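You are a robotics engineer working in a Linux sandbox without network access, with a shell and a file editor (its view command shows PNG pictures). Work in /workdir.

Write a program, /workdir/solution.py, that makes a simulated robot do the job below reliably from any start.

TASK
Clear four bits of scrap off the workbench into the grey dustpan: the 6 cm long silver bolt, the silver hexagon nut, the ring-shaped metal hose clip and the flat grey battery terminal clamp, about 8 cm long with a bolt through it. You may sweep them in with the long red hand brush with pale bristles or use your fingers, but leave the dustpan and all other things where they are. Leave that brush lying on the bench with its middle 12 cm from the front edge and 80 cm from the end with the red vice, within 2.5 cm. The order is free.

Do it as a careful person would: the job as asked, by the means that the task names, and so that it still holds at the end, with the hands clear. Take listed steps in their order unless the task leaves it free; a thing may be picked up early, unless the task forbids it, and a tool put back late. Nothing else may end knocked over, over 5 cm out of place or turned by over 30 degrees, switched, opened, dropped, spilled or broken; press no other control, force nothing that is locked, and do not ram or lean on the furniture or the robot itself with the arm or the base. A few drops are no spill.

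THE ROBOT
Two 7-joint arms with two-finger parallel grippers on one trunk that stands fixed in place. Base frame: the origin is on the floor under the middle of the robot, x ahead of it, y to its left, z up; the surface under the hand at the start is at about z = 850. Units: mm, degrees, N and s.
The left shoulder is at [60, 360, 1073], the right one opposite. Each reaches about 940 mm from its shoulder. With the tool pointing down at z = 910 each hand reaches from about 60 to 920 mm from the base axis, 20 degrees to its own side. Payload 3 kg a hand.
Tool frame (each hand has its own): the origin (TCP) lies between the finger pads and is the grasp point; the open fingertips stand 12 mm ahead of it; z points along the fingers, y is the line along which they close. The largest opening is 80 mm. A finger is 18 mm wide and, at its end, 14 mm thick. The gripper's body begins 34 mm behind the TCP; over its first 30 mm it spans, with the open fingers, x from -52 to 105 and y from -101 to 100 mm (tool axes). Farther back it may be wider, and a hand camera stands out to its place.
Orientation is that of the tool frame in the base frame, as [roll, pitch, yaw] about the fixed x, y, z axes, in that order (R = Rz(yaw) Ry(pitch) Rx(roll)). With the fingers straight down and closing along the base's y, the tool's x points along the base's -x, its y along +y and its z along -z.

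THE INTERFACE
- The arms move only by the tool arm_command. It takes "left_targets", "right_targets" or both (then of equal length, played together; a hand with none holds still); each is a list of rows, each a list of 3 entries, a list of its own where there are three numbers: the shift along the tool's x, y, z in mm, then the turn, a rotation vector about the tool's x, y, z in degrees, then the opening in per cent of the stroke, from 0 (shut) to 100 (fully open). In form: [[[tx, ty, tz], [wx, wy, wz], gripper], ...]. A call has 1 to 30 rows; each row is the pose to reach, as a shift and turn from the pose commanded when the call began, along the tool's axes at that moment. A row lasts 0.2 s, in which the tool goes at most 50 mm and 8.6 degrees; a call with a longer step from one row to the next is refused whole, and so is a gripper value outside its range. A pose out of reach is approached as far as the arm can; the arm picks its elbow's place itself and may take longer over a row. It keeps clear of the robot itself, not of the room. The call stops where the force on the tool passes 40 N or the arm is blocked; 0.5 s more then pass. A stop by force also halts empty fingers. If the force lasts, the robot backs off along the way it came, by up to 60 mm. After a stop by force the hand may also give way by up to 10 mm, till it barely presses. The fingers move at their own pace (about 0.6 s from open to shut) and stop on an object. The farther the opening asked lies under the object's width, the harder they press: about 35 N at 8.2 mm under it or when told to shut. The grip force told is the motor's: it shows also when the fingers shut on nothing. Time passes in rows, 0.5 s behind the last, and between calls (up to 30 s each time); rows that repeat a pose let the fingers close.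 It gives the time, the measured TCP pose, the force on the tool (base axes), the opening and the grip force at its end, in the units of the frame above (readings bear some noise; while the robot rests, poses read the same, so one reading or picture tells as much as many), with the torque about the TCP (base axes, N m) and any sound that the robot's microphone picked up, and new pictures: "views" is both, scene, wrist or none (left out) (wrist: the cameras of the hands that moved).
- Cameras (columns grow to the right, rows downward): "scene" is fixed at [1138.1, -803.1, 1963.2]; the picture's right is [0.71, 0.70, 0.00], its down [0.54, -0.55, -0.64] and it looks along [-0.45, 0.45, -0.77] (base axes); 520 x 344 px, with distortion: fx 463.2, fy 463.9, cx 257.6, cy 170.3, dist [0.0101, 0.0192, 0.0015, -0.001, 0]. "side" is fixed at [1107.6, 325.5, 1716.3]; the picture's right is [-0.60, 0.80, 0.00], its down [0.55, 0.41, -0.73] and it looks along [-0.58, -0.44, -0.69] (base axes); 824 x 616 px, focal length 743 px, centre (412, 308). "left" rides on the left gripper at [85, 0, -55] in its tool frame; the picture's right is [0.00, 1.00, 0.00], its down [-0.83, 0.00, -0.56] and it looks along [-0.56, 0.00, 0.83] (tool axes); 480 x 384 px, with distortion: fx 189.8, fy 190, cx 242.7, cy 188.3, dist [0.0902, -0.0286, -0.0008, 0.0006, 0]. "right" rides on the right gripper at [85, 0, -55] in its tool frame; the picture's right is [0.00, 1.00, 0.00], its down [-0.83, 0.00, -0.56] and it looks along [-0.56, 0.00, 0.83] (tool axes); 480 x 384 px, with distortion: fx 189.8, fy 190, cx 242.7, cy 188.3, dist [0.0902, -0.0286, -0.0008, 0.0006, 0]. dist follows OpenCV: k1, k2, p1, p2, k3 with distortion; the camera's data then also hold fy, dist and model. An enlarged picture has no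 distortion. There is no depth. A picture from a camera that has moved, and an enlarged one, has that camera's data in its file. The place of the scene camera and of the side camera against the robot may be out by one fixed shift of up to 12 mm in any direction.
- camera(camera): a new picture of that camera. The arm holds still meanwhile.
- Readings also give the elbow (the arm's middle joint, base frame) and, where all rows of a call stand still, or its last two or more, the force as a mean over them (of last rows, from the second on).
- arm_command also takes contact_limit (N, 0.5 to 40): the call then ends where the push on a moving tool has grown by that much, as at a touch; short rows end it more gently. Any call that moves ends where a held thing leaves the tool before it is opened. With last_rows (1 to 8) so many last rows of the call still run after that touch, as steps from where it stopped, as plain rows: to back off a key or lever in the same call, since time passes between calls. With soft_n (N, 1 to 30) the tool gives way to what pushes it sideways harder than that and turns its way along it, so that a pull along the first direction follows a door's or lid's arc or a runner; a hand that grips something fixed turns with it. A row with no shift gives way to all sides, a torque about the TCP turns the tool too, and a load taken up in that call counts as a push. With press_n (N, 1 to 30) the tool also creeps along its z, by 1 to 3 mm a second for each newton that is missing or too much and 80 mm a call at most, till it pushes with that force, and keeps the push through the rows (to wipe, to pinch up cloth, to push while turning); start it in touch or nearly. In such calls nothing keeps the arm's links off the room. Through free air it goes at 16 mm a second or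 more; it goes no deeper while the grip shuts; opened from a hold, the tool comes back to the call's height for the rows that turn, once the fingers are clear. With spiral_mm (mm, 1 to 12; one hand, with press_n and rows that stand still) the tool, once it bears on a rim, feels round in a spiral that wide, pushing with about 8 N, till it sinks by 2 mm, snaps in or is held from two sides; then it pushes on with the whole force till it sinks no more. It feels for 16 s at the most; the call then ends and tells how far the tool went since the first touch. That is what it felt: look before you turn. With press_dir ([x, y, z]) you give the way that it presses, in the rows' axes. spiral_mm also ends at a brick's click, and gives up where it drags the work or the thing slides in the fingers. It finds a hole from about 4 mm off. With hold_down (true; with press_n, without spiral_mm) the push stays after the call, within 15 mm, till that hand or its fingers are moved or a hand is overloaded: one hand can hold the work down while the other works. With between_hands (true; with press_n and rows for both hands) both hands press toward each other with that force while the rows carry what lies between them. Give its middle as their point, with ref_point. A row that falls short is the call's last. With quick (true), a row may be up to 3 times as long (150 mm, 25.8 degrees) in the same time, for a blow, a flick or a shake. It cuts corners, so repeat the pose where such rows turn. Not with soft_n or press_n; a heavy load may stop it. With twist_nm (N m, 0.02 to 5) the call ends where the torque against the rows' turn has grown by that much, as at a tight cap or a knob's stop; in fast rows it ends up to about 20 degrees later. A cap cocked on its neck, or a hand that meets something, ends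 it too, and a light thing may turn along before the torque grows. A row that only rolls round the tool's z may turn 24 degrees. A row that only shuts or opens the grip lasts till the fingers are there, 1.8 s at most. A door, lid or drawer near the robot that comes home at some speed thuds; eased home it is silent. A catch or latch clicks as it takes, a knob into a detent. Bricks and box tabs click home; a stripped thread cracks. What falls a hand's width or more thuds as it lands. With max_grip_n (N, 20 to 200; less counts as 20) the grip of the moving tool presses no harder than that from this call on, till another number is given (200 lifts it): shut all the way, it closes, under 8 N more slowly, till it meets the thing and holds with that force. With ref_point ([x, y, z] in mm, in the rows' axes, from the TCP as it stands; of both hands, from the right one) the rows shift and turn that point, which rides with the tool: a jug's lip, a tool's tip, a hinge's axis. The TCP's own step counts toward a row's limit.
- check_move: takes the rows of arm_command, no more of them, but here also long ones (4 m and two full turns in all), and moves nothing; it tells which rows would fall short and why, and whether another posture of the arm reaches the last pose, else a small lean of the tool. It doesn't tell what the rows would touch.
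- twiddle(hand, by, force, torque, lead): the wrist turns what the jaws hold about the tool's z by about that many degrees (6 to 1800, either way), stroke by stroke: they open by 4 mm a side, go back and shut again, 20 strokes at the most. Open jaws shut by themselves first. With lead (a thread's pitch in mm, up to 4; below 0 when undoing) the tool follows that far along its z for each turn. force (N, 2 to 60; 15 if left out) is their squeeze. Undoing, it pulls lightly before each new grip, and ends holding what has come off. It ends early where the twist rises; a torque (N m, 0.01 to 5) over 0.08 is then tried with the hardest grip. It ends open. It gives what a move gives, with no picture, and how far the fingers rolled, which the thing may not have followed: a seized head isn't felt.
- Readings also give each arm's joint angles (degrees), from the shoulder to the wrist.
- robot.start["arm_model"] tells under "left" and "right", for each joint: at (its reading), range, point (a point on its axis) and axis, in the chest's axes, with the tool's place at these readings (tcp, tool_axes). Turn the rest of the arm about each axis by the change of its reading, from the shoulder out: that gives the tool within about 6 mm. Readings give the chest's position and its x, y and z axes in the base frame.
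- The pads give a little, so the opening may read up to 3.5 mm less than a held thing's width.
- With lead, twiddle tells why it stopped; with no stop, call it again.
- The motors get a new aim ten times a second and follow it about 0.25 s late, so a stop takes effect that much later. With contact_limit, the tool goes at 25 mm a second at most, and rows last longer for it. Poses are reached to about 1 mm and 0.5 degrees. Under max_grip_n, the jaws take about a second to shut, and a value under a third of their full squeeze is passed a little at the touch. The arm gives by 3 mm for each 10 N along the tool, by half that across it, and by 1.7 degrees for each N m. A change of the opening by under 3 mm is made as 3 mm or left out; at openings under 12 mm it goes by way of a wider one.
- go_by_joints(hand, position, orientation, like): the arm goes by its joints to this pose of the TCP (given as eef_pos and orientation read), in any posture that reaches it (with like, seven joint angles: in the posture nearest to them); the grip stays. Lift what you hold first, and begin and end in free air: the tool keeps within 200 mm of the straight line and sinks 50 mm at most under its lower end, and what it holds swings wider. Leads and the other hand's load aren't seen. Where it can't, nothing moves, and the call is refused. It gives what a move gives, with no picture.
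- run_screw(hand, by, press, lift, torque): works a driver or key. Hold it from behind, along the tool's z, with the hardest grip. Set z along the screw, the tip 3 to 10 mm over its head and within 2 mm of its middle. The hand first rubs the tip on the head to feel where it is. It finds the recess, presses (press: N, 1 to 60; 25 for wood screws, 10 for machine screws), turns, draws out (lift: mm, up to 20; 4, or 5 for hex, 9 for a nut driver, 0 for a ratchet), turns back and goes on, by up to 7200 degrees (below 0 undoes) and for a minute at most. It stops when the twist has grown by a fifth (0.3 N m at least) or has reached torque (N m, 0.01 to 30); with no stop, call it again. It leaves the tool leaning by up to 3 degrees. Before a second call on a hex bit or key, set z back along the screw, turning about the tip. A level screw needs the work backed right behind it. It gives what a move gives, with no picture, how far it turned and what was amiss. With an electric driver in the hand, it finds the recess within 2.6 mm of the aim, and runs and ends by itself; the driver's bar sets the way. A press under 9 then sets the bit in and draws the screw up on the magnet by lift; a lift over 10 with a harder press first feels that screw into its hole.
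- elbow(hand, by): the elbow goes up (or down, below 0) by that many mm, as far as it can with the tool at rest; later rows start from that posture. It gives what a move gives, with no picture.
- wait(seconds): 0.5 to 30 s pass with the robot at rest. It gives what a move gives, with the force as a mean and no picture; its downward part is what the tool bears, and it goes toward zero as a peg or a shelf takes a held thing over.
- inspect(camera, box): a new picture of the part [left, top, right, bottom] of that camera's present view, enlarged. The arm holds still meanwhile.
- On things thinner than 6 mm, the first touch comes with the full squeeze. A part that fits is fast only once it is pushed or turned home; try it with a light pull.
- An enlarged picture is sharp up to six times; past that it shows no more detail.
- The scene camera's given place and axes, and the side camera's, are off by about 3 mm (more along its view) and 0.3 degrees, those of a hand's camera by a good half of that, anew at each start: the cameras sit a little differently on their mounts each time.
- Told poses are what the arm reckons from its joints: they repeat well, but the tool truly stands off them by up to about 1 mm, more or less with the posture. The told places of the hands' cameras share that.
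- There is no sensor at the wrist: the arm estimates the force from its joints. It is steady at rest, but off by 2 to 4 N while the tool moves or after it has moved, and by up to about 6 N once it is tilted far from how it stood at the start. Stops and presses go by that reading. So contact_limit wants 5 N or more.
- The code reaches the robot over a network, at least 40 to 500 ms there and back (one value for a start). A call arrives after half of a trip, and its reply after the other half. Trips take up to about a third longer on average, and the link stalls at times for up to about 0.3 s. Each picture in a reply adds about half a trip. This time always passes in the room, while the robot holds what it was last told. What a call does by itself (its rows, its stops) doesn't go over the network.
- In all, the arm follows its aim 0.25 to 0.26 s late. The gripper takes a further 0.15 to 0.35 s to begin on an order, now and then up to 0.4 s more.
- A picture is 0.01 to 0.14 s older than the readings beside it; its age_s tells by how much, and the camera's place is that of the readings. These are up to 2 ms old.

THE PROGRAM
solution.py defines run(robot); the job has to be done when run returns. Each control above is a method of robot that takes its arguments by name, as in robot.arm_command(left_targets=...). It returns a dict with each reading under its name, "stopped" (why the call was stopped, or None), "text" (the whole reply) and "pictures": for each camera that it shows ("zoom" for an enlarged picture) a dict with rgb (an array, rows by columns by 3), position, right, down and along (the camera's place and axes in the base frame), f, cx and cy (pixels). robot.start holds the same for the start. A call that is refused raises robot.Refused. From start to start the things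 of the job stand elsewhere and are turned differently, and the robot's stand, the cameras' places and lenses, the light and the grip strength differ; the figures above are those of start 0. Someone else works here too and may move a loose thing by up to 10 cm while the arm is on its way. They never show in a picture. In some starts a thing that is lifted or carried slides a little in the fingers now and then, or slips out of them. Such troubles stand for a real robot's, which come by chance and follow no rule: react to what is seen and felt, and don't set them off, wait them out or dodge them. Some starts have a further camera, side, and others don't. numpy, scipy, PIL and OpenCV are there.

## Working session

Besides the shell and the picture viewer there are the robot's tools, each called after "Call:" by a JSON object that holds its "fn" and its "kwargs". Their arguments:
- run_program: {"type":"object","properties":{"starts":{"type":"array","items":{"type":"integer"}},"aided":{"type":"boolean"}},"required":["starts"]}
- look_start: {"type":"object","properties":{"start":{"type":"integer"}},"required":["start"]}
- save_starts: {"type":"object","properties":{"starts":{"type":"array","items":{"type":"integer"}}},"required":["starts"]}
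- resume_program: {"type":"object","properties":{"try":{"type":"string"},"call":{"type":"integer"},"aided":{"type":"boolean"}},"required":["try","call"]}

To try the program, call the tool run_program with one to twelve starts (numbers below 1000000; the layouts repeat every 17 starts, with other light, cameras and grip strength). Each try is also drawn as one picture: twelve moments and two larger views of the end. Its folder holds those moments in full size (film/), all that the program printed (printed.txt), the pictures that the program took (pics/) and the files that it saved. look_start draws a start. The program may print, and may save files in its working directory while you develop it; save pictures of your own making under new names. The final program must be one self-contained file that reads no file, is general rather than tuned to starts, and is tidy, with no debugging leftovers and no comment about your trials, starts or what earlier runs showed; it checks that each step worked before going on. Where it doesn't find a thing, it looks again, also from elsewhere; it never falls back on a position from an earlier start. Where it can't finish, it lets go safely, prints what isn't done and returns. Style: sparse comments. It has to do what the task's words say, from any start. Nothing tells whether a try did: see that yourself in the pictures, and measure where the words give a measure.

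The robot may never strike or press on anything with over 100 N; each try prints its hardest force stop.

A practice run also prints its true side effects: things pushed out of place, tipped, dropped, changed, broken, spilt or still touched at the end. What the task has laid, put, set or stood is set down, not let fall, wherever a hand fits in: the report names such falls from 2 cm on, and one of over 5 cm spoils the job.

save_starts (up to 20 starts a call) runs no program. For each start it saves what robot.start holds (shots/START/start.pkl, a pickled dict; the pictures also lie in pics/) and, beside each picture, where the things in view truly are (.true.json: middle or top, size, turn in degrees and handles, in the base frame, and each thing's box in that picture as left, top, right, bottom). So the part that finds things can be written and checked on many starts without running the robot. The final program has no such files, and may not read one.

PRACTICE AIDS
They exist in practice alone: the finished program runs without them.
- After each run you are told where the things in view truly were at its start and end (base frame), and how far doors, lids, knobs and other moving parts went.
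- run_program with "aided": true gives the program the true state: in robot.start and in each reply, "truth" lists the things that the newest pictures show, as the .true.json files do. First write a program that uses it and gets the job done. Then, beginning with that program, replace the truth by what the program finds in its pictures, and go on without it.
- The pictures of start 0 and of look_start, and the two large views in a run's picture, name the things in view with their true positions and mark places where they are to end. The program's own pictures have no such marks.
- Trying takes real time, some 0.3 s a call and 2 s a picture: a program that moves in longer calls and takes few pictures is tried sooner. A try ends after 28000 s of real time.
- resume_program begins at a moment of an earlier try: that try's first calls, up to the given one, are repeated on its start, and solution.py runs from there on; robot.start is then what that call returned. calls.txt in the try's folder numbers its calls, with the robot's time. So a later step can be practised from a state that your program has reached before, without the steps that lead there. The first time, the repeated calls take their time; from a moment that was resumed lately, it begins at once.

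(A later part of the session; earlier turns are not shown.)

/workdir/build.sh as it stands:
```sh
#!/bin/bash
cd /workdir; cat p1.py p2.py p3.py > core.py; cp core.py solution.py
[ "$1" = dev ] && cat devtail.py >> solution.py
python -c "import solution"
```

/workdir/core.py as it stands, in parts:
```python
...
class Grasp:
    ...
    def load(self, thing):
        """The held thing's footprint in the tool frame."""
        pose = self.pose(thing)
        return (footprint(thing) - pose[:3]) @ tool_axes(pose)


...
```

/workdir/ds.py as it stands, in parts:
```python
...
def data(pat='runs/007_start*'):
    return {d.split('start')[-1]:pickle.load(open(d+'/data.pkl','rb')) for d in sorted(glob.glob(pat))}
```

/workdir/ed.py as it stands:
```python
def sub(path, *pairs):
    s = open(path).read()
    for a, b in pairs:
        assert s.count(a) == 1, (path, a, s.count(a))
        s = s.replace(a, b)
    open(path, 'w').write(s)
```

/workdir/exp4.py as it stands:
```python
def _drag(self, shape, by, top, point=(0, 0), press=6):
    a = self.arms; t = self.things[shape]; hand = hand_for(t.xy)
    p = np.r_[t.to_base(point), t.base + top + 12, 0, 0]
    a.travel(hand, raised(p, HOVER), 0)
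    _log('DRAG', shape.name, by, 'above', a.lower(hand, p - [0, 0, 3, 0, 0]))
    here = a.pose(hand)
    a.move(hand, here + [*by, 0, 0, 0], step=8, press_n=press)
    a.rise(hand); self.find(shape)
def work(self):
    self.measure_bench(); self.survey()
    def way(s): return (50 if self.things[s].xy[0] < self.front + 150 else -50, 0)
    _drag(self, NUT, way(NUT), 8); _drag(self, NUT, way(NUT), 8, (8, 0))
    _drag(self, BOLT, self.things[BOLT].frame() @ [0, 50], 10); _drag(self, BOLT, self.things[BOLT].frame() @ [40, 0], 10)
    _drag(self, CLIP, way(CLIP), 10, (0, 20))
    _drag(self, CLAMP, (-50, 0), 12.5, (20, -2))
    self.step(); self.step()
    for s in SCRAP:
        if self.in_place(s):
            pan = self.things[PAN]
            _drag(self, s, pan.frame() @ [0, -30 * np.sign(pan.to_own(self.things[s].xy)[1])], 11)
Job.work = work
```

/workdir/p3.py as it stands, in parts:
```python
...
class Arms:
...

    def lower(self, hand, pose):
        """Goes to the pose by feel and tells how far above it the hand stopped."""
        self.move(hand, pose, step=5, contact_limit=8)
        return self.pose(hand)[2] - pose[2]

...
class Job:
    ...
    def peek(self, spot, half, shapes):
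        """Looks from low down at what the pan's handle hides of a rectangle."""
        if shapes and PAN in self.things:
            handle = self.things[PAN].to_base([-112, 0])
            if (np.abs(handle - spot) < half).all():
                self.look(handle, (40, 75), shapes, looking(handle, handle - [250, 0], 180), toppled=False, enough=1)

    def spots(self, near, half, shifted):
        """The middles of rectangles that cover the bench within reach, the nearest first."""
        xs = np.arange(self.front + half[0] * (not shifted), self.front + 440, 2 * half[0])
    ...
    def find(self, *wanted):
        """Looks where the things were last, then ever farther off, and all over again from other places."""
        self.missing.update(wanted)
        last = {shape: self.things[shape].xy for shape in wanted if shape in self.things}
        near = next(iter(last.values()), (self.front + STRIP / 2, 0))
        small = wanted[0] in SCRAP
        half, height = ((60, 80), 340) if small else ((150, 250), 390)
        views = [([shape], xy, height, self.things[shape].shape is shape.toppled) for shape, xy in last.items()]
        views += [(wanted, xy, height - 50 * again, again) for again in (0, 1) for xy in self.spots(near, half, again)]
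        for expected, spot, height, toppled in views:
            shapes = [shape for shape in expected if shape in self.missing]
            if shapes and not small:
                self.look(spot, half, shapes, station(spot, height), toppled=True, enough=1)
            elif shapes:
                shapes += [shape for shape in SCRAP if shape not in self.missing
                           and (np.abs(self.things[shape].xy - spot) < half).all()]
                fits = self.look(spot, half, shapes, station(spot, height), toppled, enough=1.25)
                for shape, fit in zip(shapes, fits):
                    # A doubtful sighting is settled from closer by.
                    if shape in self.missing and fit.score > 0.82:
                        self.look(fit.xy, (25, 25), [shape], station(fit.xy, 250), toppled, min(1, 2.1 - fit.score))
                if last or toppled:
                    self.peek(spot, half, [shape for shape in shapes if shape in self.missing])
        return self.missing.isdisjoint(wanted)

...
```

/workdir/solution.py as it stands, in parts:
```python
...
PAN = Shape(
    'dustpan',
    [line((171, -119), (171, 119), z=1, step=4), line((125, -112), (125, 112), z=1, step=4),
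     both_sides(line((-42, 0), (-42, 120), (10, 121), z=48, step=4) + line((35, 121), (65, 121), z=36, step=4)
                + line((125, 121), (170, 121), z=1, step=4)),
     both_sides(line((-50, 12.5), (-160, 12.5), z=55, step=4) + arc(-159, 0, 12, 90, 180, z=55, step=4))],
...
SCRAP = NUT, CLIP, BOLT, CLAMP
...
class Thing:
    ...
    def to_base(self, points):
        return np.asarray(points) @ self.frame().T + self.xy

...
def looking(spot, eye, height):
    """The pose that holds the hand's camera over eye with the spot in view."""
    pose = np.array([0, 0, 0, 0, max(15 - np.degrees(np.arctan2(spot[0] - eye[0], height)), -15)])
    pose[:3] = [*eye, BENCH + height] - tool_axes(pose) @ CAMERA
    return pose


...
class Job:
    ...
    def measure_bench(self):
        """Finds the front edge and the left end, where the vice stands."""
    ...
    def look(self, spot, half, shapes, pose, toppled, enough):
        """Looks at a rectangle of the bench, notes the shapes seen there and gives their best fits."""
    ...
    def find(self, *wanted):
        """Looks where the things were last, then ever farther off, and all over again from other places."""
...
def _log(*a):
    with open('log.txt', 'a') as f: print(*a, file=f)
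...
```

Call:
{"fn": "run_program", "kwargs": {"starts": [15,4,9,14,16,20], "aided": true}}

```text
start 15: the program ran to its end; ended at 569 s after 235 calls; force stops 0; side effects: none; picture: runs/041_start15/film.png
truly, at the start (base frame, mm): bolt middle [455.0, -34.0, 859.0], turned 133.0 degrees; dustpan top [522.0, -390.0, 855.0], turned -95.0 degrees; nut middle [621.0, -144.0, 854.0], turned -57.0 degrees; hose clip middle [495.0, 178.0, 856.0], turned -53.0 degrees; battery terminal clamp middle [782.0, -358.0, 859.0], turned -98.0 degrees; hand brush middle [672.0, 288.0, 889.0], turned -90.0 degrees; workbench top top [930.0, -120.0, 850.0], turned -90.0 degrees; cover bolt middle [720.0, 86.0, 884.0], turned -90.0 degrees; cover bolt middle [809.0, 175.0, 884.0], turned -90.0 degrees; small washer middle [724.0, 210.0, 853.0], turned -90.0 degrees; purple battery pack release button middle [823.0, 266.0, 895.0], slid to -0.0 (shut 0.0, open 3.0); black card end middle [765.0, 218.0, 853.0], turned to 0.0 degrees (shut 0.0, open 150.0); flattened wiper sleeve middle [830.0, 216.0, 853.0], turned -90.0 degrees; cover bolt middle [753.0, -34.0, 884.0], turned -90.0 degrees; plastic tag middle [730.0, 15.0, 851.0], turned -90.0 degrees; flywheel middle [841.0, 54.0, 875.0], turned -90.0 degrees
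truly, at the end (base frame, mm): bolt middle [601.0, -427.0, 863.0], turned 84.0 degrees; dustpan top [522.0, -394.0, 855.0], turned -95.0 degrees; nut middle [438.0, -415.0, 858.0], turned -35.0 degrees; hose clip middle [535.0, -430.0, 860.0], turned -7.0 degrees; battery terminal clamp middle [782.0, -358.0, 859.0], turned -98.0 degrees; hand brush middle [672.0, 288.0, 889.0], turned -90.0 degrees; workbench top top [930.0, -120.0, 850.0], turned -90.0 degrees; dustpan middle [525.0, -357.0, 882.0], turned -95.0 degrees; vice jaw middle [420.0, 760.0, 920.0], slid to 0.0 (shut 0.0, open 80.0); vice screw bar middle [345.0, 760.0, 896.0], turned to 0.0 degrees (shut 0.0, open 200.0); spare purple pack release button middle [753.0, -602.0, 892.0], slid to -0.0 (shut 0.0, open 3.0); parts scale tare button middle [739.0, 470.0, 869.0], slid to -0.0 (shut 0.0, open 2.0)
truly, parts that move: purple battery pack release button slides from 0 (shut) to 3 (open) mm: -0 at the start, -0 to -0 on the way, -0 at the end; black card end turns from 0 (shut) to 150 (open) degrees: 0 at the start, 0 to 0 on the way, 0 at the end; vice jaw slides from 0 (shut) to 80 (open) mm: 0 at the start, 0 to 0 on the way, 0 at the end; vice screw bar turns from 0 (shut) to 200 (open) degrees: 0 at the start, 0 to 0 on the way, 0 at the end; parts scale tare button slides from 0 (shut) to 2 (open) mm: -0 at the start, -0 to -0 on the way, -0 at the end; spare purple pack release button slides from 0 (shut) to 3 (open) mm: -0 at the start, -0 to -0 on the way, -0 at the end; round cream release button slides from 0 (shut) to 4 (open) mm: -0 at the start, -0 to -0 on the way, -0 at the end; terminal clamp bolt turns from 0 (shut) to 720 (open) degrees: -0 at the start, -0 to -0 on the way, -0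 at the end
Not done: the battery terminal clamp is not in the dustpan; the brush is not at its place

start 4: the program ran to its end; ended at 604 s after 255 calls; force stops 0; side effects: none; picture: runs/041_start4/film.png
truly, at the start (base frame, mm): bolt middle [446.0, 122.0, 859.0], turned -10.0 degrees; dustpan top [560.0, -250.0, 855.0], turned -90.0 degrees; nut middle [584.0, 47.0, 854.0], turned 158.0 degrees; hose clip middle [532.0, 120.0, 856.0], turned 13.0 degrees; battery terminal clamp middle [782.0, -258.0, 859.0], turned -98.0 degrees; hand brush middle [472.0, 347.0, 889.0], turned -90.0 degrees; workbench top top [930.0, -20.0, 850.0], turned -90.0 degrees; cover bolt middle [720.0, 186.0, 884.0], turned -90.0 degrees; small washer middle [724.0, 310.0, 853.0], turned -90.0 degrees; dustpan middle [560.0, -212.0, 882.0], turned -90.0 degrees; cover bolt middle [809.0, 275.0, 884.0], turned -90.0 degrees; black card end middle [765.0, 318.0, 853.0], turned to 0.0 degrees (shut 0.0, open 150.0); plastic tag middle [730.0, 115.0, 851.0], turned -90.0 degrees; cover bolt middle [753.0, 66.0, 884.0], turned -90.0 degrees; purple battery pack release button middle [823.0, 366.0, 895.0], slid to -0.0 (shut 0.0, open 3.0); plastic tag middle [731.0, -119.0, 851.0], turned -90.0 degrees
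truly, at the end (base frame, mm): bolt middle [505.0, -292.0, 863.0], turned -155.0 degrees; dustpan top [557.0, -256.0, 855.0], turned -93.0 degrees; nut middle [474.0, -275.0, 858.0], turned 147.0 degrees; hose clip middle [624.0, -283.0, 860.0], turned 107.0 degrees; battery terminal clamp middle [782.0, -258.0, 859.0], turned -98.0 degrees; hand brush middle [472.0, 347.0, 889.0], turned -90.0 degrees; workbench top top [930.0, -20.0, 850.0], turned -90.0 degrees; spare purple pack release button middle [753.0, -502.0, 892.0], slid to -0.0 (shut 0.0, open 3.0); parts scale tare button middle [739.0, 570.0, 869.0], slid to -0.0 (shut 0.0, open 2.0)
truly, parts that move: black card end turns from 0 (shut) to 150 (open) degrees: 0 at the start, 0 to 0 on the way, 0 at the end; purple battery pack release button slides from 0 (shut) to 3 (open) mm: -0 at the start, -0 to -0 on the way, -0 at the end; parts scale tare button slides from 0 (shut) to 2 (open) mm: -0 at the start, -0 to -0 on the way, -0 at the end; vice jaw slides from 0 (shut) to 80 (open) mm: 0 at the start, 0 to 0 on the way, 0 at the end; vice screw bar turns from 0 (shut) to 200 (open) degrees: 0 at the start, 0 to 0 on the way, 0 at the end; spare purple pack release button slides from 0 (shut) to 3 (open) mm: -0 at the start, -0 to -0 on the way, -0 at the end; round cream release button slides from 0 (shut) to 4 (open) mm: -0 at the start, -0 to -0 on the way, -0 at the end; terminal clamp bolt turns from 0 (shut) to 720 (open) degrees: -0 at the start, -0 to -0 on the way, -0 at the end
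Not done: the battery terminal clamp is not in the dustpan; the brush is not at its place

start 9: the program ran to its end; ended at 810 s after 395 calls; force stops 0; side effects: none; picture: runs/041_start9/film.png
truly, at the start (base frame, mm): bolt middle [615.0, 187.0, 859.0], turned -170.0 degrees; dustpan top [588.0, -336.0, 855.0], turned -79.0 degrees; nut middle [705.0, 200.0, 854.0], turned -120.0 degrees; hose clip middle [482.0, 92.0, 856.0], turned 149.0 degrees; battery terminal clamp middle [832.0, -258.0, 859.0], turned -98.0 degrees; hand brush middle [641.0, 383.0, 889.0], turned -90.0 degrees; workbench top top [980.0, -20.0, 850.0], turned -90.0 degrees; dustpan middle [581.0, -298.0, 882.0], turned -79.0 degrees; cover bolt middle [770.0, 186.0, 884.0], turned -90.0 degrees; small washer middle [774.0, 310.0, 853.0], turned -90.0 degrees; round cream release button middle [874.0, -236.0, 900.0], slid to -0.0 (shut 0.0, open 4.0); plastic tag middle [781.0, -119.0, 851.0], turned -90.0 degrees; terminal clamp bolt middle [831.0, -238.0, 861.0], turned to -0.0 degrees (shut 0.0, open 720.0)
truly, at the end (base frame, mm): bolt middle [585.0, -148.0, 859.0], turned -171.0 degrees; dustpan top [590.0, -336.0, 855.0], turned -79.0 degrees; nut middle [677.0, -367.0, 858.0], turned -50.0 degrees; hose clip middle [537.0, -378.0, 860.0], turned 59.0 degrees; battery terminal clamp middle [832.0, -258.0, 859.0], turned -98.0 degrees; hand brush middle [641.0, 383.0, 889.0], turned -90.0 degrees; workbench top top [980.0, -20.0, 850.0], turned -90.0 degrees; dustpan middle [583.0, -299.0, 882.0], turned -79.0 degrees
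truly, parts that move: round cream release button slides from 0 (shut) to 4 (open) mm: -0 at the start, -0 to -0 on the way, -0 at the end; terminal clamp bolt turns from 0 (shut) to 720 (open) degrees: -0 at the start, -0 to -0 on the way, -0 at the end; vice jaw slides from 0 (shut) to 80 (open) mm: 0 at the start, 0 to 0 on the way, 0 at the end; parts scale tare button slides from 0 (shut) to 2 (open) mm: -0 at the start, -0 to -0 on the way, -0 at the end; vice screw bar turns from 0 (shut) to 200 (open) degrees: 0 at the start, 0 to 0 on the way, 0 at the end; spare purple pack release button slides from 0 (shut) to 3 (open) mm: -0 at the start, -0 to -0 on the way, -0 at the end; black card end turns from 0 (shut) to 150 (open) degrees: 0 at the start, 0 to 0 on the way, 0 at the end; purple battery pack release button slides from 0 (shut) to 3 (open) mm: -0 at the start, -0 to -0 on the way, -0 at the end
Not done: the bolt was not found; the battery terminal clamp is not in the dustpan; the brush is not at its place

start 14: the program ran to its end; ended at 551 s after 210 calls; force stops 0; side effects: none; picture: runs/041_start14/film.png
truly, at the start (base frame, mm): bolt middle [512.0, 4.0, 859.0], turned -157.0 degrees; dustpan top [543.0, -479.0, 855.0], turned -79.0 degrees; nut middle [500.0, 107.0, 854.0], turned 88.0 degrees; hose clip middle [607.0, 63.0, 856.0], turned 40.0 degrees; battery terminal clamp middle [782.0, -308.0, 859.0], turned -98.0 degrees; hand brush middle [614.0, 300.0, 889.0], turned -90.0 degrees; workbench top top [930.0, -70.0, 850.0], turned -90.0 degrees; cover bolt middle [720.0, 136.0, 884.0], turned -90.0 degrees; small washer middle [724.0, 260.0, 853.0], turned -90.0 degrees; cover bolt middle [809.0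, 225.0, 884.0], turned -90.0 degrees; black card end middle [765.0, 268.0, 853.0], turned to 0.0 degrees (shut 0.0, open 150.0); cover bolt middle [753.0, 16.0, 884.0], turned -90.0 degrees; plastic tag middle [730.0, 65.0, 851.0], turned -90.0 degrees; purple battery pack release button middle [823.0, 316.0, 895.0], slid to -0.0 (shut 0.0, open 3.0); flywheel middle [841.0, 104.0, 875.0], turned -90.0 degrees; flattened wiper sleeve middle [830.0, 266.0, 853.0], turned -90.0 degrees
truly, at the end (base frame, mm): bolt middle [625.0, -492.0, 863.0], turned 100.0 degrees; dustpan top [544.0, -482.0, 855.0], turned -80.0 degrees; nut middle [582.0, -501.0, 858.0], turned 159.0 degrees; hose clip middle [486.0, -521.0, 860.0], turned 24.0 degrees; battery terminal clamp middle [782.0, -308.0, 859.0], turned -98.0 degrees; hand brush middle [614.0, 300.0, 889.0], turned -90.0 degrees; workbench top top [930.0, -70.0, 850.0], turned -90.0 degrees; dustpan middle [537.0, -444.0, 882.0], turned -80.0 degrees; vice jaw middle [420.0, 810.0, 920.0], slid to 0.0 (shut 0.0, open 80.0); spare purple pack release button middle [753.0, -552.0, 892.0], slid to -0.0 (shut 0.0, open 3.0); parts scale tare button middle [739.0, 520.0, 869.0], slid to -0.0 (shut 0.0, open 2.0); vice screw bar middle [345.0, 810.0, 896.0], turned to 0.0 degrees (shut 0.0, open 200.0)
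truly, parts that move: black card end turns from 0 (shut) to 150 (open) degrees: 0 at the start, 0 to 0 on the way, 0 at the end; purple battery pack release button slides from 0 (shut) to 3 (open) mm: -0 at the start, -0 to -0 on the way, -0 at the end; vice jaw slides from 0 (shut) to 80 (open) mm: 0 at the start, 0 to 0 on the way, 0 at the end; parts scale tare button slides from 0 (shut) to 2 (open) mm: -0 at the start, -0 to -0 on the way, -0 at the end; spare purple pack release button slides from 0 (shut) to 3 (open) mm: -0 at the start, -0 to -0 on the way, -0 at the end; vice screw bar turns from 0 (shut) to 200 (open) degrees: 0 at the start, 0 to 0 on the way, 0 at the end; round cream release button slides from 0 (shut) to 4 (open) mm: -0 at the start, -0 to -0 on the way, -0 at the end; terminal clamp bolt turns from 0 (shut) to 720 (open) degrees: -0 at the start, -0 to -0 on the way, -0 at the end
Not done: the battery terminal clamp is not in the dustpan; the brush is not at its place

start 16: the program ran to its end; ended at 615 s after 250 calls; force stops 0; side effects: none; picture: runs/041_start16/film.png
truly, at the start (base frame, mm): bolt middle [586.0, -10.0, 859.0], turned -125.0 degrees; dustpan top [560.0, -300.0, 855.0], turned -90.0 degrees; nut middle [546.0, 47.0, 854.0], turned -134.0 degrees; hose clip middle [462.0, 165.0, 856.0], turned -155.0 degrees; battery terminal clamp middle [782.0, -308.0, 859.0], turned -98.0 degrees; hand brush middle [526.0, 319.0, 889.0], turned -90.0 degrees; workbench top top [930.0, -70.0, 850.0], turned -90.0 degrees; cover bolt middle [720.0, 136.0, 884.0], turned -90.0 degrees; dustpan middle [560.0, -262.0, 882.0], turned -90.0 degrees; small washer middle [724.0, 260.0, 853.0],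 turned -90.0 degrees; round cream release button middle [824.0, -286.0, 900.0], slid to -0.0 (shut 0.0, open 4.0); plastic tag middle [730.0, 65.0, 851.0], turned -90.0 degrees; cover bolt middle [753.0, 16.0, 884.0], turned -90.0 degrees; plastic tag middle [731.0, -169.0, 851.0], turned -90.0 degrees; cover bolt middle [809.0, 225.0, 884.0], turned -90.0 degrees; terminal clamp bolt middle [781.0, -288.0, 861.0], turned to -0.0 degrees (shut 0.0, open 720.0)
truly, at the end (base frame, mm): bolt middle [495.0, -325.0, 860.0], turned -78.0 degrees; dustpan top [560.0, -300.0, 855.0], turned -90.0 degrees; nut middle [638.0, -343.0, 858.0], turned -60.0 degrees; hose clip middle [558.0, -332.0, 860.0], turned -23.0 degrees; battery terminal clamp middle [782.0, -308.0, 859.0], turned -98.0 degrees; hand brush middle [526.0, 319.0, 889.0], turned -90.0 degrees; workbench top top [930.0, -70.0, 850.0], turned -90.0 degrees; vice jaw middle [420.0, 810.0, 920.0], slid to 0.0 (shut 0.0, open 80.0); dustpan middle [560.0, -262.0, 882.0], turned -90.0 degrees; spare purple pack release button middle [753.0, -552.0, 892.0], slid to -0.0 (shut 0.0, open 3.0); parts scale tare button middle [739.0, 520.0, 869.0], slid to -0.0 (shut 0.0, open 2.0); vice screw bar middle [345.0, 810.0, 896.0], turned to 0.0 degrees (shut 0.0, open 200.0)
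truly, parts that move: round cream release button slides from 0 (shut) to 4 (open) mm: -0 at the start, -0 to -0 on the way, -0 at the end; terminal clamp bolt turns from 0 (shut) to 720 (open) degrees: -0 at the start, -0 to -0 on the way, -0 at the end; black card end turns from 0 (shut) to 150 (open) degrees: 0 at the start, 0 to 0 on the way, 0 at the end; spare purple pack release button slides from 0 (shut) to 3 (open) mm: -0 at the start, -0 to -0 on the way, -0 at the end; purple battery pack release button slides from 0 (shut) to 3 (open) mm: -0 at the start, -0 to -0 on the way, -0 at the end; vice jaw slides from 0 (shut) to 80 (open) mm: 0 at the start, 0 to 0 on the way, 0 at the end; parts scale tare button slides from 0 (shut) to 2 (open) mm: -0 at the start, -0 to -0 on the way, -0 at the end; vice screw bar turns from 0 (shut) to 200 (open) degrees: 0 at the start, 0 to 0 on the way, 0 at the end
Not done: the battery terminal clamp is not in the dustpan; the brush is not at its place

start 20: the program ran to its end; ended at 577 s after 232 calls; force stops 0; side effects: none; picture: runs/041_start20/film.png
truly, at the start (base frame, mm): bolt middle [621.0, -10.0, 859.0], turned -81.0 degrees; dustpan top [510.0, -300.0, 855.0], turned -90.0 degrees; nut middle [372.0, -27.0, 854.0], turned 64.0 degrees; hose clip middle [423.0, 148.0, 856.0], turned 33.0 degrees; battery terminal clamp middle [732.0, -308.0, 859.0], turned -98.0 degrees; hand brush middle [505.0, 312.0, 889.0], turned -90.0 degrees; workbench top top [880.0, -70.0, 850.0], turned -90.0 degrees; dustpan middle [510.0, -262.0, 882.0], turned -90.0 degrees; plastic tag middle [681.0, -169.0, 851.0], turned -90.0 degrees; cover bolt middle [670.0, 136.0, 884.0], turned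 -90.0 degrees; terminal clamp bolt middle [731.0, -288.0, 861.0], turned to -0.0 degrees (shut 0.0, open 720.0); cover bolt middle [703.0, 16.0, 884.0], turned -90.0 degrees; round cream release button middle [774.0, -286.0, 900.0], slid to -0.0 (shut 0.0, open 4.0); red box flap middle [727.0, -290.0, 851.0], turned -90.0 degrees; pressure plate middle [786.0, -111.0, 894.0], turned -90.0 degrees; small washer middle [674.0, 260.0, 853.0], turned -90.0 degrees
truly, at the end (base frame, mm): bolt middle [446.0, -324.0, 863.0], turned -76.0 degrees; dustpan top [510.0, -300.0, 855.0], turned -90.0 degrees; nut middle [589.0, -342.0, 858.0], turned 120.0 degrees; hose clip middle [509.0, -333.0, 860.0], turned -29.0 degrees; battery terminal clamp middle [732.0, -308.0, 859.0], turned -98.0 degrees; hand brush middle [505.0, 312.0, 889.0], turned -90.0 degrees; workbench top top [880.0, -70.0, 850.0], turned -90.0 degrees; spare purple pack release button middle [703.0, -552.0, 892.0], slid to -0.0 (shut 0.0, open 3.0); parts scale tare button middle [689.0, 520.0, 869.0], slid to -0.0 (shut 0.0, open 2.0); dustpan middle [510.0, -262.0, 882.0], turned -90.0 degrees; vice jaw middle [370.0, 810.0, 920.0], slid to 0.0 (shut 0.0, open 80.0); sponge middle [710.0, -660.0, 866.0]; spare purple pack middle [750.0, -545.0, 875.0], turned -82.0 degrees
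truly, parts that move: terminal clamp bolt turns from 0 (shut) to 720 (open) degrees: -0 at the start, -0 to -0 on the way, -0 at the end; round cream release button slides from 0 (shut) to 4 (open) mm: -0 at the start, -0 to -0 on the way, -0 at the end; spare purple pack release button slides from 0 (shut) to 3 (open) mm: -0 at the start, -0 to -0 on the way, -0 at the end; purple battery pack release button slides from 0 (shut) to 3 (open) mm: -0 at the start, -0 to -0 on the way, -0 at the end; black card end turns from 0 (shut) to 150 (open) degrees: 0 at the start, 0 to 0 on the way, 0 at the end; parts scale tare button slides from 0 (shut) to 2 (open) mm: -0 at the start, -0 to -0 on the way, -0 at the end; vice jaw slides from 0 (shut) to 80 (open) mm: 0 at the start, 0 to 0 on the way, 0 at the end; vice screw bar turns from 0 (shut) to 200 (open) degrees: 0 at the start, 0 to 0 on the way, 0 at the end
Not done: the battery terminal clamp is not in the dustpan; the brush is not at its place
```

```bash
cd /workdir && for s in 15 4 9 14 16 20; do echo "== $s"; grep -E "^(PLANTED|RESULT|PULL|DRAW|NOSLIDE|PICKFAIL|CARRYFAIL)|TRUTH dustpan|NOTFOUND|FALSE|\] 1(79|80|81) " runs/041_start$s/log.txt | sed -e 's/TRUTH dustpan/pan/; s/\.0//g' | cut -c1-100 | tr -s ' ' | tr '\n' '|'; echo; done; awk '/^PLANTED bolt/{f=1} f' runs/041_start9/log.txt | grep -E "look.*\[bolt|^[A-Z]|NOTF|TRUTH bolt" | cut -c1-150 | head -20
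```

```text
== 15
 pan [525, -352, 850, -95, 914] -> [526, -353, 838, -95, 934] tilt 6| pan [526, -353, 838, -95, 933] -> [525, -357, 850, -95, 914] tilt 0|PLANTED nut [-185, -14] 49|PULL right [531, -169, 867, 85, 30] [6, 70] 45|RESULT nut tries 3 ok [64, -83]|PLANTED bolt [-246, -55] -161|RESULT bolt tries 1 ok [63, 80]|PLANTED hose clip [-152, -11] 46|PULL right [527, -208, 867, 175, 42] [-70, 6] 78|RESULT hose clip tries 3 ok [67, 15]|
== 4
 pan [560, -212, 850, -90, 914] -> [559, -215, 840, -93, 931] tilt 5| pan [559, -215, 840, -93, 931] -> [559, -216, 842, -93, 928] tilt 4| pan [559, -216, 842, -93, 928] -> [559, -218, 850, -93, 914] tilt 0|PLANTED nut [-166, -5] 0|PULL right [555, -39, 867, 90, 42] [-0, 30] 47|RESULT nut tries 5 ok [63, -82]|PLANTED hose clip [-155, -4] -169|PULL right [555, -61, 867, 177, 42] [-70, 4] 66|RESULT hose clip tries 3 ok [63, 65]|PLANTED bolt [-147, 9] 1| look 60 [565, -105] 179 [bolt 1.88 [579, -71] -92 e2.6]| look 62 [565, -105] 179 [bolt 1.89 [578, -71] -93 e2]|PULL right [579, -71, 867, -3, 42] [30, -2] 80|RESULT bolt tries 3 ok [78, -50]|
== 9
PLANTED hose clip [-161, -1] -162|PULL right [561, -141, 867, 11, 42] [69, 14] 66|RESULT hose clip tries 3 ok [64, -63]|PICKFAIL|PLANTED bolt [-152, 3] -90| look 44 [563, -191] 179 [bolt 0.71 [559, -154] -169 e3.2 MISS]| look 86 [563, -191] 179 [bolt 0.66 [558, -154] -168 e3.5 MISS]| NOTFOUND ['bolt']|RESULT bolt tries 1 FAIL [-152, 3]|PLANTED nut [-155, -9] 30| look 129 [563, -191] 179 [nut 1.16 [550, -153] 13 e4.2]| look 131 [563, -191] 179 [nut 1.16 [550, -153] 11 e4.4]|PULL right [544, -154, 867, 191, 42] [-29, -6] 40|NOSLIDE|RESULT nut tries 3 ok [82, 79]|
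== 14
PLANTED bolt [-197, -18] -89|RESULT bolt tries 2 ok [64, 79]|PLANTED hose clip [-168, 1] -160|PULL right [508, -273, 867, 100, 42] [-13, 69] 78|RESULT hose clip tries 3 ok [64, -64]|PLANTED nut [-170, -9] 173|PULL right [497, -273, 867, 100, 42] [-12, 69] 46|RESULT nut tries 3 ok [64, 36]|
== 16
PLANTED bolt [-150, 15] 61| look 22 [560, -151] 179 [bolt 1.49 [582, -115] -29 e7.6]|DRAW right [597, -122, 872, 0, 0] [65, 113]|PULL right [580, -93, 867, 90, 42] [0, 70] 64|RESULT bolt tries 4 ok [61, -65]|PLANTED nut [-166, -11] 32| look 41 [560, -152] 179 [nut 1.19 [551, -99] 4 e1.7]| look 43 [560, -152] 179 [nut 1.18 [551, -98] 4 e1.9]|PULL right [550, -98, 867, 180, 42] [-70, 0] 41|RESULT nut tries 3 ok [79, 78]|PLANTED hose clip [-161, -12] 4|PULL right [549, -103, 867, 180, 42] [-70, 0] 65|RESULT hose clip tries 3 ok [65, -1]|
== 20
PLANTED nut [-155, -12] -148| look 24 [511, -150] 179 [nut 1.14 [499, -108] 2 e0.8]| look 26 [511, -150] 179 [nut 1.15 [499, -108] 3 e0.9]|PULL right [498, -108, 867, 180, 42] [-70, 0] 41|RESULT nut tries 3 ok [80, 78]|PLANTED bolt [-162, -12] -1| look 39 [511, -150] 179 [bolt 24 [500, -102] -93 e1.9]| look 41 [511, -150] 179 [bolt 24 [500, -101] -92 e2]|PULL right [504, -88, 867, 120, 42] [-35, 61] 50|RESULT bolt tries 3 ok [62, -65]|PLANTED hose clip [-165, -23] 33|PULL right [488, -99, 867, 150, 42] [-61, 35] 79|RESULT hose clip tries 3 ok [68, -0]|
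PLANTED bolt [-152.0, 3.0] -90
  look 40 [517, -80] 340 [bolt 1.07 [559, -153] -167 e2.3]
  look 41 [559, -153] 250 [bolt 0.49 [560, -155] -169 e4.6 MISS]
  look 44 [563, -191] 179 [bolt 0.71 [559, -154] -169 e3.2 MISS]
  look 85 [577, -160] 290 [bolt 0.13 [589, -222] 104 e77.2 MISS]
  look 86 [563, -191] 179 [bolt 0.66 [558, -154] -168 e3.5 MISS]
 NOTFOUND ['bolt']
RESULT bolt tries 1 FAIL [-152.0, 3.0]
SHIFT nut cost 4.9 left (0, 0) 90 pitch 0 h 1.5 skew 0 [703.0, 200.0, 864.0, 0.0, 0.0] -> pan [-280.0, 20.0] [551.0, -22.0, 864.0, 61.0, 0.0]
      TRUTH bolt [558.0, -151.0, 850.0, -169.0, 867.0] -> [584.0, -147.0, 850.0, -171.0, 867.0] tilt 0
PLANTED nut [-155.0, -9.0] 30
SLIDE nut pan [-152.0, -5.0]
PULL right [544.0, -154.0, 867.0, 191.0, 42.0] [-29.0, -6.0] 40
SLIDE nut pan [-149.0, -37.0]
NOSLIDE
SHIFT nut cost 20.8 right (0, 0) 90 pitch -15 h 1.5 skew 0 [520.0, -162.0, 865.0, 12.0, -15.0] -> pan [80.0, 80.0] [678.0, -365.0, 869.0, 11.0, -15.0]
RESULT nut tries 3 ok [82.0, 79.0]
```

```bash
cd /workdir && t=$(grep -B1 "^PLANTED bolt" runs/041_start9/log.txt | head -1 | awk '{print $1}'); grep " $t s" runs/041_start9/calls.txt
cat > exp7.py <<'E'
def work(self):
    a = self.arms
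    self.measure_bench(); self.find(PAN)
    pan = self.things[PAN]; spot = pan.to_base([-160, 0])
    for off, h in (((250, 0), 180), ((200, 0), 170), ((220, -110), 180), ((180, -120), 170), ((170, -170), 180), ((150, 0), 180)):
        for half in (35, 28), (15, 15):
            self.look(spot, half, list(SCRAP), looking(spot, spot - off, h), False, 1)
        _log('was', off, h)
Job.work = work
E
./build.sh dev && cat exp7.py >> solution.py
```

```text
144 343.5 s arm_command
```

Call:
{"fn": "resume_program", "kwargs": {"try": "041_start9", "call": 144, "aided": true}}

```text
start 9: the program ran to its end; ended at 398 s after 28 calls; force stops 0; side effects: none; picture: runs/042_start9/film.png
truly, at the start (base frame, mm): bolt middle [615.0, 187.0, 859.0], turned -170.0 degrees; dustpan top [588.0, -336.0, 855.0], turned -79.0 degrees; nut middle [705.0, 200.0, 854.0], turned -120.0 degrees; hose clip middle [482.0, 92.0, 856.0], turned 149.0 degrees; battery terminal clamp middle [832.0, -258.0, 859.0], turned -98.0 degrees; hand brush middle [641.0, 383.0, 889.0], turned -90.0 degrees; workbench top top [980.0, -20.0, 850.0], turned -90.0 degrees; dustpan middle [581.0, -298.0, 882.0], turned -79.0 degrees; cover bolt middle [770.0, 186.0, 884.0], turned -90.0 degrees; small washer middle [774.0, 310.0, 853.0], turned -90.0 degrees; round cream release button middle [874.0, -236.0, 900.0], slid to -0.0 (shut 0.0, open 4.0); plastic tag middle [781.0, -119.0, 851.0], turned -90.0 degrees; terminal clamp bolt middle [831.0, -238.0, 861.0], turned to -0.0 degrees (shut 0.0, open 720.0)
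truly, at the end (base frame, mm): bolt middle [558.0, -151.0, 859.0], turned -169.0 degrees; dustpan top [590.0, -336.0, 855.0], turned -79.0 degrees; nut middle [705.0, 200.0, 854.0], turned -120.0 degrees; hose clip middle [537.0, -378.0, 860.0], turned 59.0 degrees; battery terminal clamp middle [832.0, -258.0, 859.0], turned -98.0 degrees; hand brush middle [641.0, 383.0, 889.0], turned -90.0 degrees; workbench top top [980.0, -20.0, 850.0], turned -90.0 degrees; dustpan middle [583.0, -299.0, 882.0], turned -79.0 degrees
truly, parts that move: round cream release button slides from 0 (shut) to 4 (open) mm: -0 at the start, -0 to -0 on the way, -0 at the end; terminal clamp bolt turns from 0 (shut) to 720 (open) degrees: -0 at the start, -0 to -0 on the way, -0 at the end; vice jaw slides from 0 (shut) to 80 (open) mm: 0 at the start, 0 to 0 on the way, 0 at the end; parts scale tare button slides from 0 (shut) to 2 (open) mm: -0 at the start, -0 to -0 on the way, -0 at the end; vice screw bar turns from 0 (shut) to 200 (open) degrees: 0 at the start, 0 to 0 on the way, 0 at the end; spare purple pack release button slides from 0 (shut) to 3 (open) mm: -0 at the start, -0 to -0 on the way, -0 at the end; black card end turns from 0 (shut) to 150 (open) degrees: 0 at the start, 0 to 0 on the way, 0 at the end; purple battery pack release button slides from 0 (shut) to 3 (open) mm: -0 at the start, -0 to -0 on the way, -0 at the end
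Not done: the brush was not found; the nut was not found; the hose clip was not found; the battery terminal clamp was not found; the bolt is not in the dustpan
```

```bash
cd /workdir && grep -E "look|^was" runs/042_start9/log.txt | cut -c1-150; python - <<'E'
import pickle,numpy as np
from PIL import Image
D=pickle.load(open('runs/042_start9/data.pkl','rb'))['pics'][-12:]
W=Image.new('RGB',(1440,768))
for i in range(6): W.paste(Image.fromarray(D[2*i]['rgb']),(i%3*480,i//3*384))
W.resize((1200,640)).save('pics/handle.png')
E
```

```text
  look 1 [607, -250] 390 [dustpan 1.23 [584, -301] -79 e2.2]
  look 2 [554, -144] 179 nut 0.37 clip 0.37 [bolt 0.59 [562, -154] -169 e5.3 MISS] clamp 0.55
  look 3 [554, -144] 179 nut 0.16 clip 0.36 [bolt 0.60 [562, -154] -169 e5.0 MISS] clamp 0.46
was (250, 0) 180
  look 4 [554, -144] 169 nut 0.42 clip 0.38 [bolt 0.69 [561, -154] -168 e4.7 MISS] clamp 0.52
  look 5 [554, -144] 169 nut 0.15 clip 0.39 [bolt 0.70 [561, -154] -168 e4.6 MISS] clamp 0.42
was (200, 0) 170
  look 6 [554, -144] 179 nut 0.30 clip 0.43 [bolt 1.20 [561, -156] -168 e5.4] clamp 0.46
  look 7 [554, -144] 179 nut 0.25 clip 0.33 [bolt 0.81 [561, -156] -169 e5.7 MISS] clamp 0.41
was (220, -110) 180
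  look 8 [554, -144] 169 nut 0.40 clip 0.44 [bolt 0.79 [560, -155] -169 e5.0 MISS] clamp 0.46
  look 9 [554, -144] 169 nut 0.31 clip 0.25 [bolt 0.80 [560, -156] -170 e5.7 MISS] clamp 0.49
was (180, -120) 170
  look 10 [554, -144] 179 nut 0.36 clip 0.47 [bolt 1.47 [561, -156] -169 e5.8] clamp 0.47
  look 11 [554, -144] 179 nut 0.34 clip 0.28 [bolt 1.48 [561, -156] -170 e6.1] clamp 0.43
was (170, -170) 180
  look 12 [554, -144] 179 nut 0.40 clip 0.42 [bolt 1.36 [560, -155] -170 e4.3] clamp 0.47
  look 13 [554, -144] 179 nut 0.32 clip 0.42 [bolt 1.25 [560, -154] -169 e3.8] clamp 0.46
was (150, 0) 180
```

View /workdir/pics/handle.png

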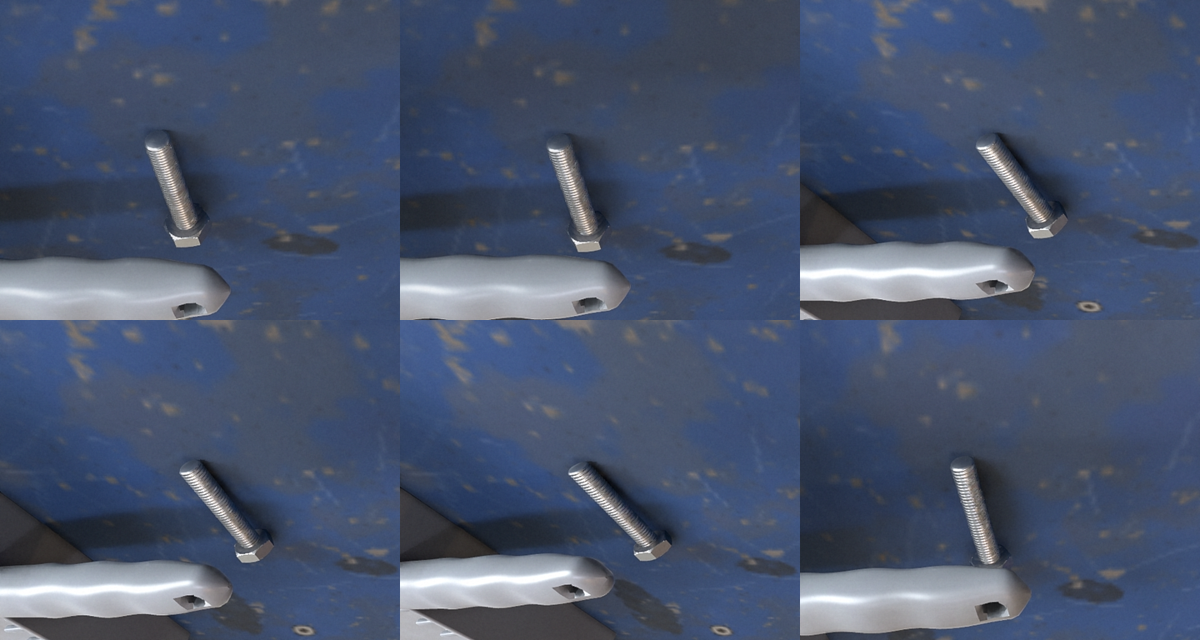

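```bash
cd /workdir && python - <<'E'
from ed import sub
sub('p3.py',
('''        if shapes and PAN in self.things:
            handle = self.things[PAN].to_base([-112, 0])
            if (np.abs(handle - spot) < half).all():
                self.look(handle, (40, 75), shapes, looking(handle, handle - [250, 0], 180), toppled=False, enough=1)
''','''        handle = self.things[PAN].to_base([-112, 0])
        for away in (-250, 0), (-180, 170), (-180, -170):
            shapes = [shape for shape in shapes if shape in self.missing]
            if shapes and (np.abs(handle - spot) < half).all():
                self.look(handle, (40, 75), shapes, looking(handle, handle + away, 180), toppled=False, enough=1)
'''),
('''                if last or toppled:
                    self.peek(spot, half, [shape for shape in shapes if shape in self.missing])
''','''                if (last or toppled) and PAN in self.things:
                    self.peek(spot, half, shapes)
'''))
E
./build.sh dev; sed -n '/    def find/,/return self.missing.isdisjoint(wanted)/p' p3.py
```

```text
    def find(self, *wanted):
        """Looks where the things were last, then ever farther off, and all over again from other places."""
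        self.missing.update(wanted)
        last = {shape: self.things[shape].xy for shape in wanted if shape in self.things}
        near = next(iter(last.values()), (self.front + STRIP / 2, 0))
        small = wanted[0] in SCRAP
        half, height = ((60, 80), 340) if small else ((150, 250), 390)
        views = [([shape], xy, height, self.things[shape].shape is shape.toppled) for shape, xy in last.items()]
        views += [(wanted, xy, height - 50 * again, again) for again in (0, 1) for xy in self.spots(near, half, again)]
        for expected, spot, height, toppled in views:
            shapes = [shape for shape in expected if shape in self.missing]
            if shapes and not small:
                self.look(spot, half, shapes, station(spot, height), toppled=True, enough=1)
            elif shapes:
                shapes += [shape for shape in SCRAP if shape not in self.missing
                           and (np.abs(self.things[shape].xy - spot) < half).all()]
                fits = self.look(spot, half, shapes, station(spot, height), toppled, enough=1.25)
                for shape, fit in zip(shapes, fits):
                    # A doubtful sighting is settled from closer by.
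                    if shape in self.missing and fit.score > 0.82:
                        self.look(fit.xy, (25, 25), [shape], station(fit.xy, 250), toppled, min(1, 2.1 - fit.score))
                if (last or toppled) and PAN in self.things:
                    self.peek(spot, half, shapes)
        return self.missing.isdisjoint(wanted)
```

Call:
{"fn": "resume_program", "kwargs": {"try": "041_start9", "call": 144, "aided": true}}

```text
start 9: the program ran to its end; ended at 923 s after 245 calls; force stops 0; side effects: none; picture: runs/043_start9/film.png
truly, at the start (base frame, mm): bolt middle [615.0, 187.0, 859.0], turned -170.0 degrees; dustpan top [588.0, -336.0, 855.0], turned -79.0 degrees; nut middle [705.0, 200.0, 854.0], turned -120.0 degrees; hose clip middle [482.0, 92.0, 856.0], turned 149.0 degrees; battery terminal clamp middle [832.0, -258.0, 859.0], turned -98.0 degrees; hand brush middle [641.0, 383.0, 889.0], turned -90.0 degrees; workbench top top [980.0, -20.0, 850.0], turned -90.0 degrees; dustpan middle [581.0, -298.0, 882.0], turned -79.0 degrees; cover bolt middle [770.0, 186.0, 884.0], turned -90.0 degrees; small washer middle [774.0, 310.0, 853.0], turned -90.0 degrees; round cream release button middle [874.0, -236.0, 900.0], slid to -0.0 (shut 0.0, open 4.0); plastic tag middle [781.0, -119.0, 851.0], turned -90.0 degrees; terminal clamp bolt middle [831.0, -238.0, 861.0], turned to -0.0 degrees (shut 0.0, open 720.0)
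truly, at the end (base frame, mm): bolt middle [571.0, -315.0, 862.0], turned 99.0 degrees; dustpan top [589.0, -337.0, 855.0], turned -80.0 degrees; nut middle [612.0, -378.0, 858.0], turned -110.0 degrees; hose clip middle [536.0, -379.0, 860.0], turned 59.0 degrees; battery terminal clamp middle [659.0, -334.0, 860.0], turned -98.0 degrees; hand brush middle [578.0, 168.0, 889.0], turned -90.0 degrees; workbench top top [980.0, -20.0, 850.0], turned -90.0 degrees; dustpan middle [583.0, -300.0, 882.0], turned -80.0 degrees
truly, parts that move: round cream release button slides from 0 (shut) to 4 (open) mm: -0 at the start, -0 to -0 on the way, -0 at the end; terminal clamp bolt turns from 0 (shut) to 720 (open) degrees: -0 at the start, -0 to -0 on the way, -0 at the end; spare purple pack release button slides from 0 (shut) to 3 (open) mm: -0 at the start, -0 to -0 on the way, -0 at the end; vice jaw slides from 0 (shut) to 80 (open) mm: 0 at the start, 0 to 0 on the way, 0 at the end; parts scale tare button slides from 0 (shut) to 2 (open) mm: -0 at the start, -0 to -0 on the way, -0 at the end; vice screw bar turns from 0 (shut) to 200 (open) degrees: 0 at the start, 0 to 0 on the way, 0 at the end; black card end turns from 0 (shut) to 150 (open) degrees: 0 at the start, 0 to 0 on the way, 0 at the end; purple battery pack release button slides from 0 (shut) to 3 (open) mm: -0 at the start, -0 to -0 on the way, -0 at the end
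Done: the scrap is in the dustpan and the brush is at its place.
```

```bash
cd /workdir && grep -E "^[A-Z]|TRUTH dustpan|NOTFOUND|FALSE|\] 1(79|80|81) |STOP" runs/043_start9/log.txt | cut -c1-150; grep -A12 ^PULL runs/043_start9/log.txt | cut -c1-130 | head -16
```

```text
  look 52 [564, -191] 179 [bolt 0.61 [576, -154] -175 e18.0 MISS]
  look 53 [564, -191] 179 [bolt 1.38 [561, -155] -168 e5.6]
SHIFT battery terminal clamp cost 7.9 right (24, -2) 82 pitch 15 h 2.5 skew 0 [830.0, -283.0, 869.0, -105.0, 15.0] -> pan [48.0, 64.0] [652.0, -360.0,
SHIFT nut cost 20.9 left (0, 0) 90 pitch 0 h 1.5 skew 0 [703.0, 200.0, 864.0, 0.0, 0.0] -> pan [-237.0, 99.0] [637.0, -50.0, 864.0, 0.0, 0.0]
SHIFT nut cost 7.4 right (0, 0) 90 pitch 0 h 1.5 skew 0 [640.0, -57.0, 864.0, 1.0, 0.0] -> pan [80.0, 16.0] [615.0, -377.0, 867.0, 11.0, 0.0]
  look 71 [563, -191] 179 [bolt 0.67 [558, -154] -168 e3.3 MISS]
  look 72 [563, -191] 179 [bolt 1.19 [561, -155] -168 e5.3]
SLIDE bolt pan [-147.0, 4.0]
PULL right [570.0, -153.0, 867.0, 11.0, 42.0] [69.0, 13.0] 42
SHIFT bolt cost 13.6 right (-6, 0) 90 pitch 15 h 1.5 skew 20 [636.0, -145.0, 865.0, 30.0, 15.0] -> pan [10.0, -16.0] [571.0, -321.0, 869.0, -80.0, 15.
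SHIFT brush cost 3.8 left (40, 0) 90 pitch 0 h 37 skew 0 [639.0, 341.0, 899.0, 90.0, 0.0] -> pan [-463.0, 77.0] [577.0, 126.0, 899.0, 90.0, 0.0]
PULL right [570.0, -153.0, 867.0, 11.0, 42.0] [69.0, 13.0] 42
    780.9 r 12  [638, -141, 966] [180, -42, -169] w 42.1 0.0 F [0.2, -1.6, 1.0]  
    785.6 r 20 g [640, -140, 867] [-180, -42, -170] w 42.1 0.0 F [-0.4, -1.9, 2.9]  
    789.4 r 15 g [570, -154, 868] [-180, -42, -169] w 42.1 0.0 F [-0.1, -1.0, 0.9]  
      TRUTH bolt [558.0, -151.0, 850.0, -169.0, 867.0] -> [560.0, -155.0, 850.0, -170.0, 869.0] tilt 2
    791.1 r 3  [570, -154, 868] [-180, -42, -169] w 8.4 26.7 F [0.0, -1.0, 1.6]  
      TRUTH bolt [560.0, -155.0, 850.0, -170.0, 869.0] -> [628.0, -142.0, 850.0, -170.0, 869.0] tilt 2
    794.7 r 14 g [639, -140, 868] [180, -42, -169] w 8.4 27.0 F [-1.8, -2.7, 8.2]  
    796.9 r 3  [639, -140, 868] [180, -42, -169] w 42.4 0.0 F [0.9, -2.1, 2.1]  
    798.0 r 1  [639, -140, 866] [-180, -42, -170] w 42.4 0.1 F [0.6, -2.2, 2.4]  
    799.6 r 4  [639, -140, 965] [-180, -42, -170] w 42.4 0.1 F [0.2, -2.4, 0.0]  
 find ['dustpan']
    802.2 r 9  [652, -302, 1165] [180, -15, 180] w 79.4 0.1 F [-0.6, 0.5, 0.2]  
```

```bash
cd /workdir && sed -i 's/\.lower(/.ease(/g; s/def lower(/def ease(/' p3.py exp2.py exp3.py exp4.py exp6.py && cat exp2.py; echo ------; cat exp3.py; cat rep.py
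```

```text
_work = Job.work
def work(self):
    a = self.arms
    self.measure_bench()
    self.find(PAN, BRUSH)
    b = self.things[BRUSH]; hand = hand_for(b.xy)
    sgn = np.sign((self.front + 150 - b.xy[0]) * b.frame()[0, 1])
    s, e = b.to_base([40, -45 * sgn]), b.to_base([40, -8 * sgn])
    a.travel(hand, np.r_[s, HOVER, 90, 0], 0)
    a.ease(hand, np.r_[s, 914, 90, 0]); a.ease(hand, np.r_[e, 914, 90, 0]); a.rise(hand)
    _work(self)
Job.work = work
------
_dropped = set(); _route = route
def _carry(self, plan, target, _orig=Job.carry):
    if plan.shape is BRUSH or plan.shape in _dropped: return _orig(self, plan, target)
    _dropped.add(plan.shape)
    arms, grasp, hand = self.arms, plan.grasp, plan.grasp.hand
    rng = np.random.default_rng(int(abs(plan.thing.xy[0]) * 1000))
    start, goal, now = grasp.pose(plan.thing), grasp.pose(target), arms.pose(hand)
    load = (footprint(plan.thing) - start[:3]) @ tool_axes(start)
    margin = 10 + np.hypot(*load[:, :2].T).max() / 5
    points = np.vstack([load, hand_points(grasp.hold.width)])
    poses = route(hand, np.r_[now[:2], start[2], now[3:]], goal, points, margin, plan.obstacles, self.front)
    pan = self.things[PAN]
    d = np.array([Obstacles([pan], []).gaps(p[None, :3])[0].min() for p in poses])
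    w = np.exp(-np.abs(d - 10) / 25) + 0.03; w[0] = 0
    k = rng.choice(len(poses), p=w / w.sum())
    arms.move(hand, raised(poses[0], now[2]), step=10); arms.move(hand, *poses[1:k + 1], step=35)
    _log('DROP', plan.shape.name, 'pan', pan.to_own(poses[k][:2]).round(), 'height', round(poses[k][2] - start[2]))
    arms.grip(hand, min(80, grasp.hold.width + 25))
    return False
Job.carry = _carry
import sys,glob,re,pickle,numpy as np
from core import turn
for d in sorted(glob.glob(f'runs/{sys.argv[1]}_start*'),key=lambda d:int(d.split('start')[-1])):
    try: L=open(d+'/log.txt').read().split('\n')
    except FileNotFoundError: print(d,'no log'); continue
    ev=[]
    for l in L:
        if l.startswith('SHIFT'):
            m=re.match(r'SHIFT .*?(\w+) cost (\S+) (\w).* pitch (\S+)',l); ev.append(f'{m[1]}/{m[3]}:{float(m[2]):.0f}'+(f'p{m[4]}' if m[4]!='0' else ''))
        elif l.startswith('DROP'): ev.append('DROP'+l[l.index(' pan')+4:].replace('.','').replace('height ','h'))
        elif l.startswith('SLIDE'): ev.append('SLIDE-'+l.split(' pan')[0].split()[-1]+l.split(' pan')[1].replace('.0','').replace(' ',''))
        elif 'NOSLIDE' in l: ev.append('none')
        elif 'CARRYFAIL' in l: ev.append('CARRYFAIL')
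        elif 'PICKFAIL' in l: ev.append('FAIL')
        elif 'NOTFOUND' in l: ev.append(l.strip())
        elif 'STOP' in l and 'as much as was asked' in l and not re.search(r' w (\S+) 0\.\d F',l): pass
        elif 'STOP' in l: ev.append('slip' if 'left the tool' in l else 'touch' if 'as much as was asked' in l else 'STOP!')
        elif 'FALSE' in l or 'MISS' in l:
            ev+= [f"<{l.split()[1]} {m[0]} {m[1]} {m[2]}>" for m in re.findall(r'\[(\w+) (\S+) \[[^\]]*\][^\]]*? (FALSE|MISS)\]',l)]
    D=pickle.load(open(d+'/data.pkl','rb')); T=D['truth']
    print(d.split('start')[-1],'looks',len(D['pics']),' '.join(ev),L[-2][:7])
```

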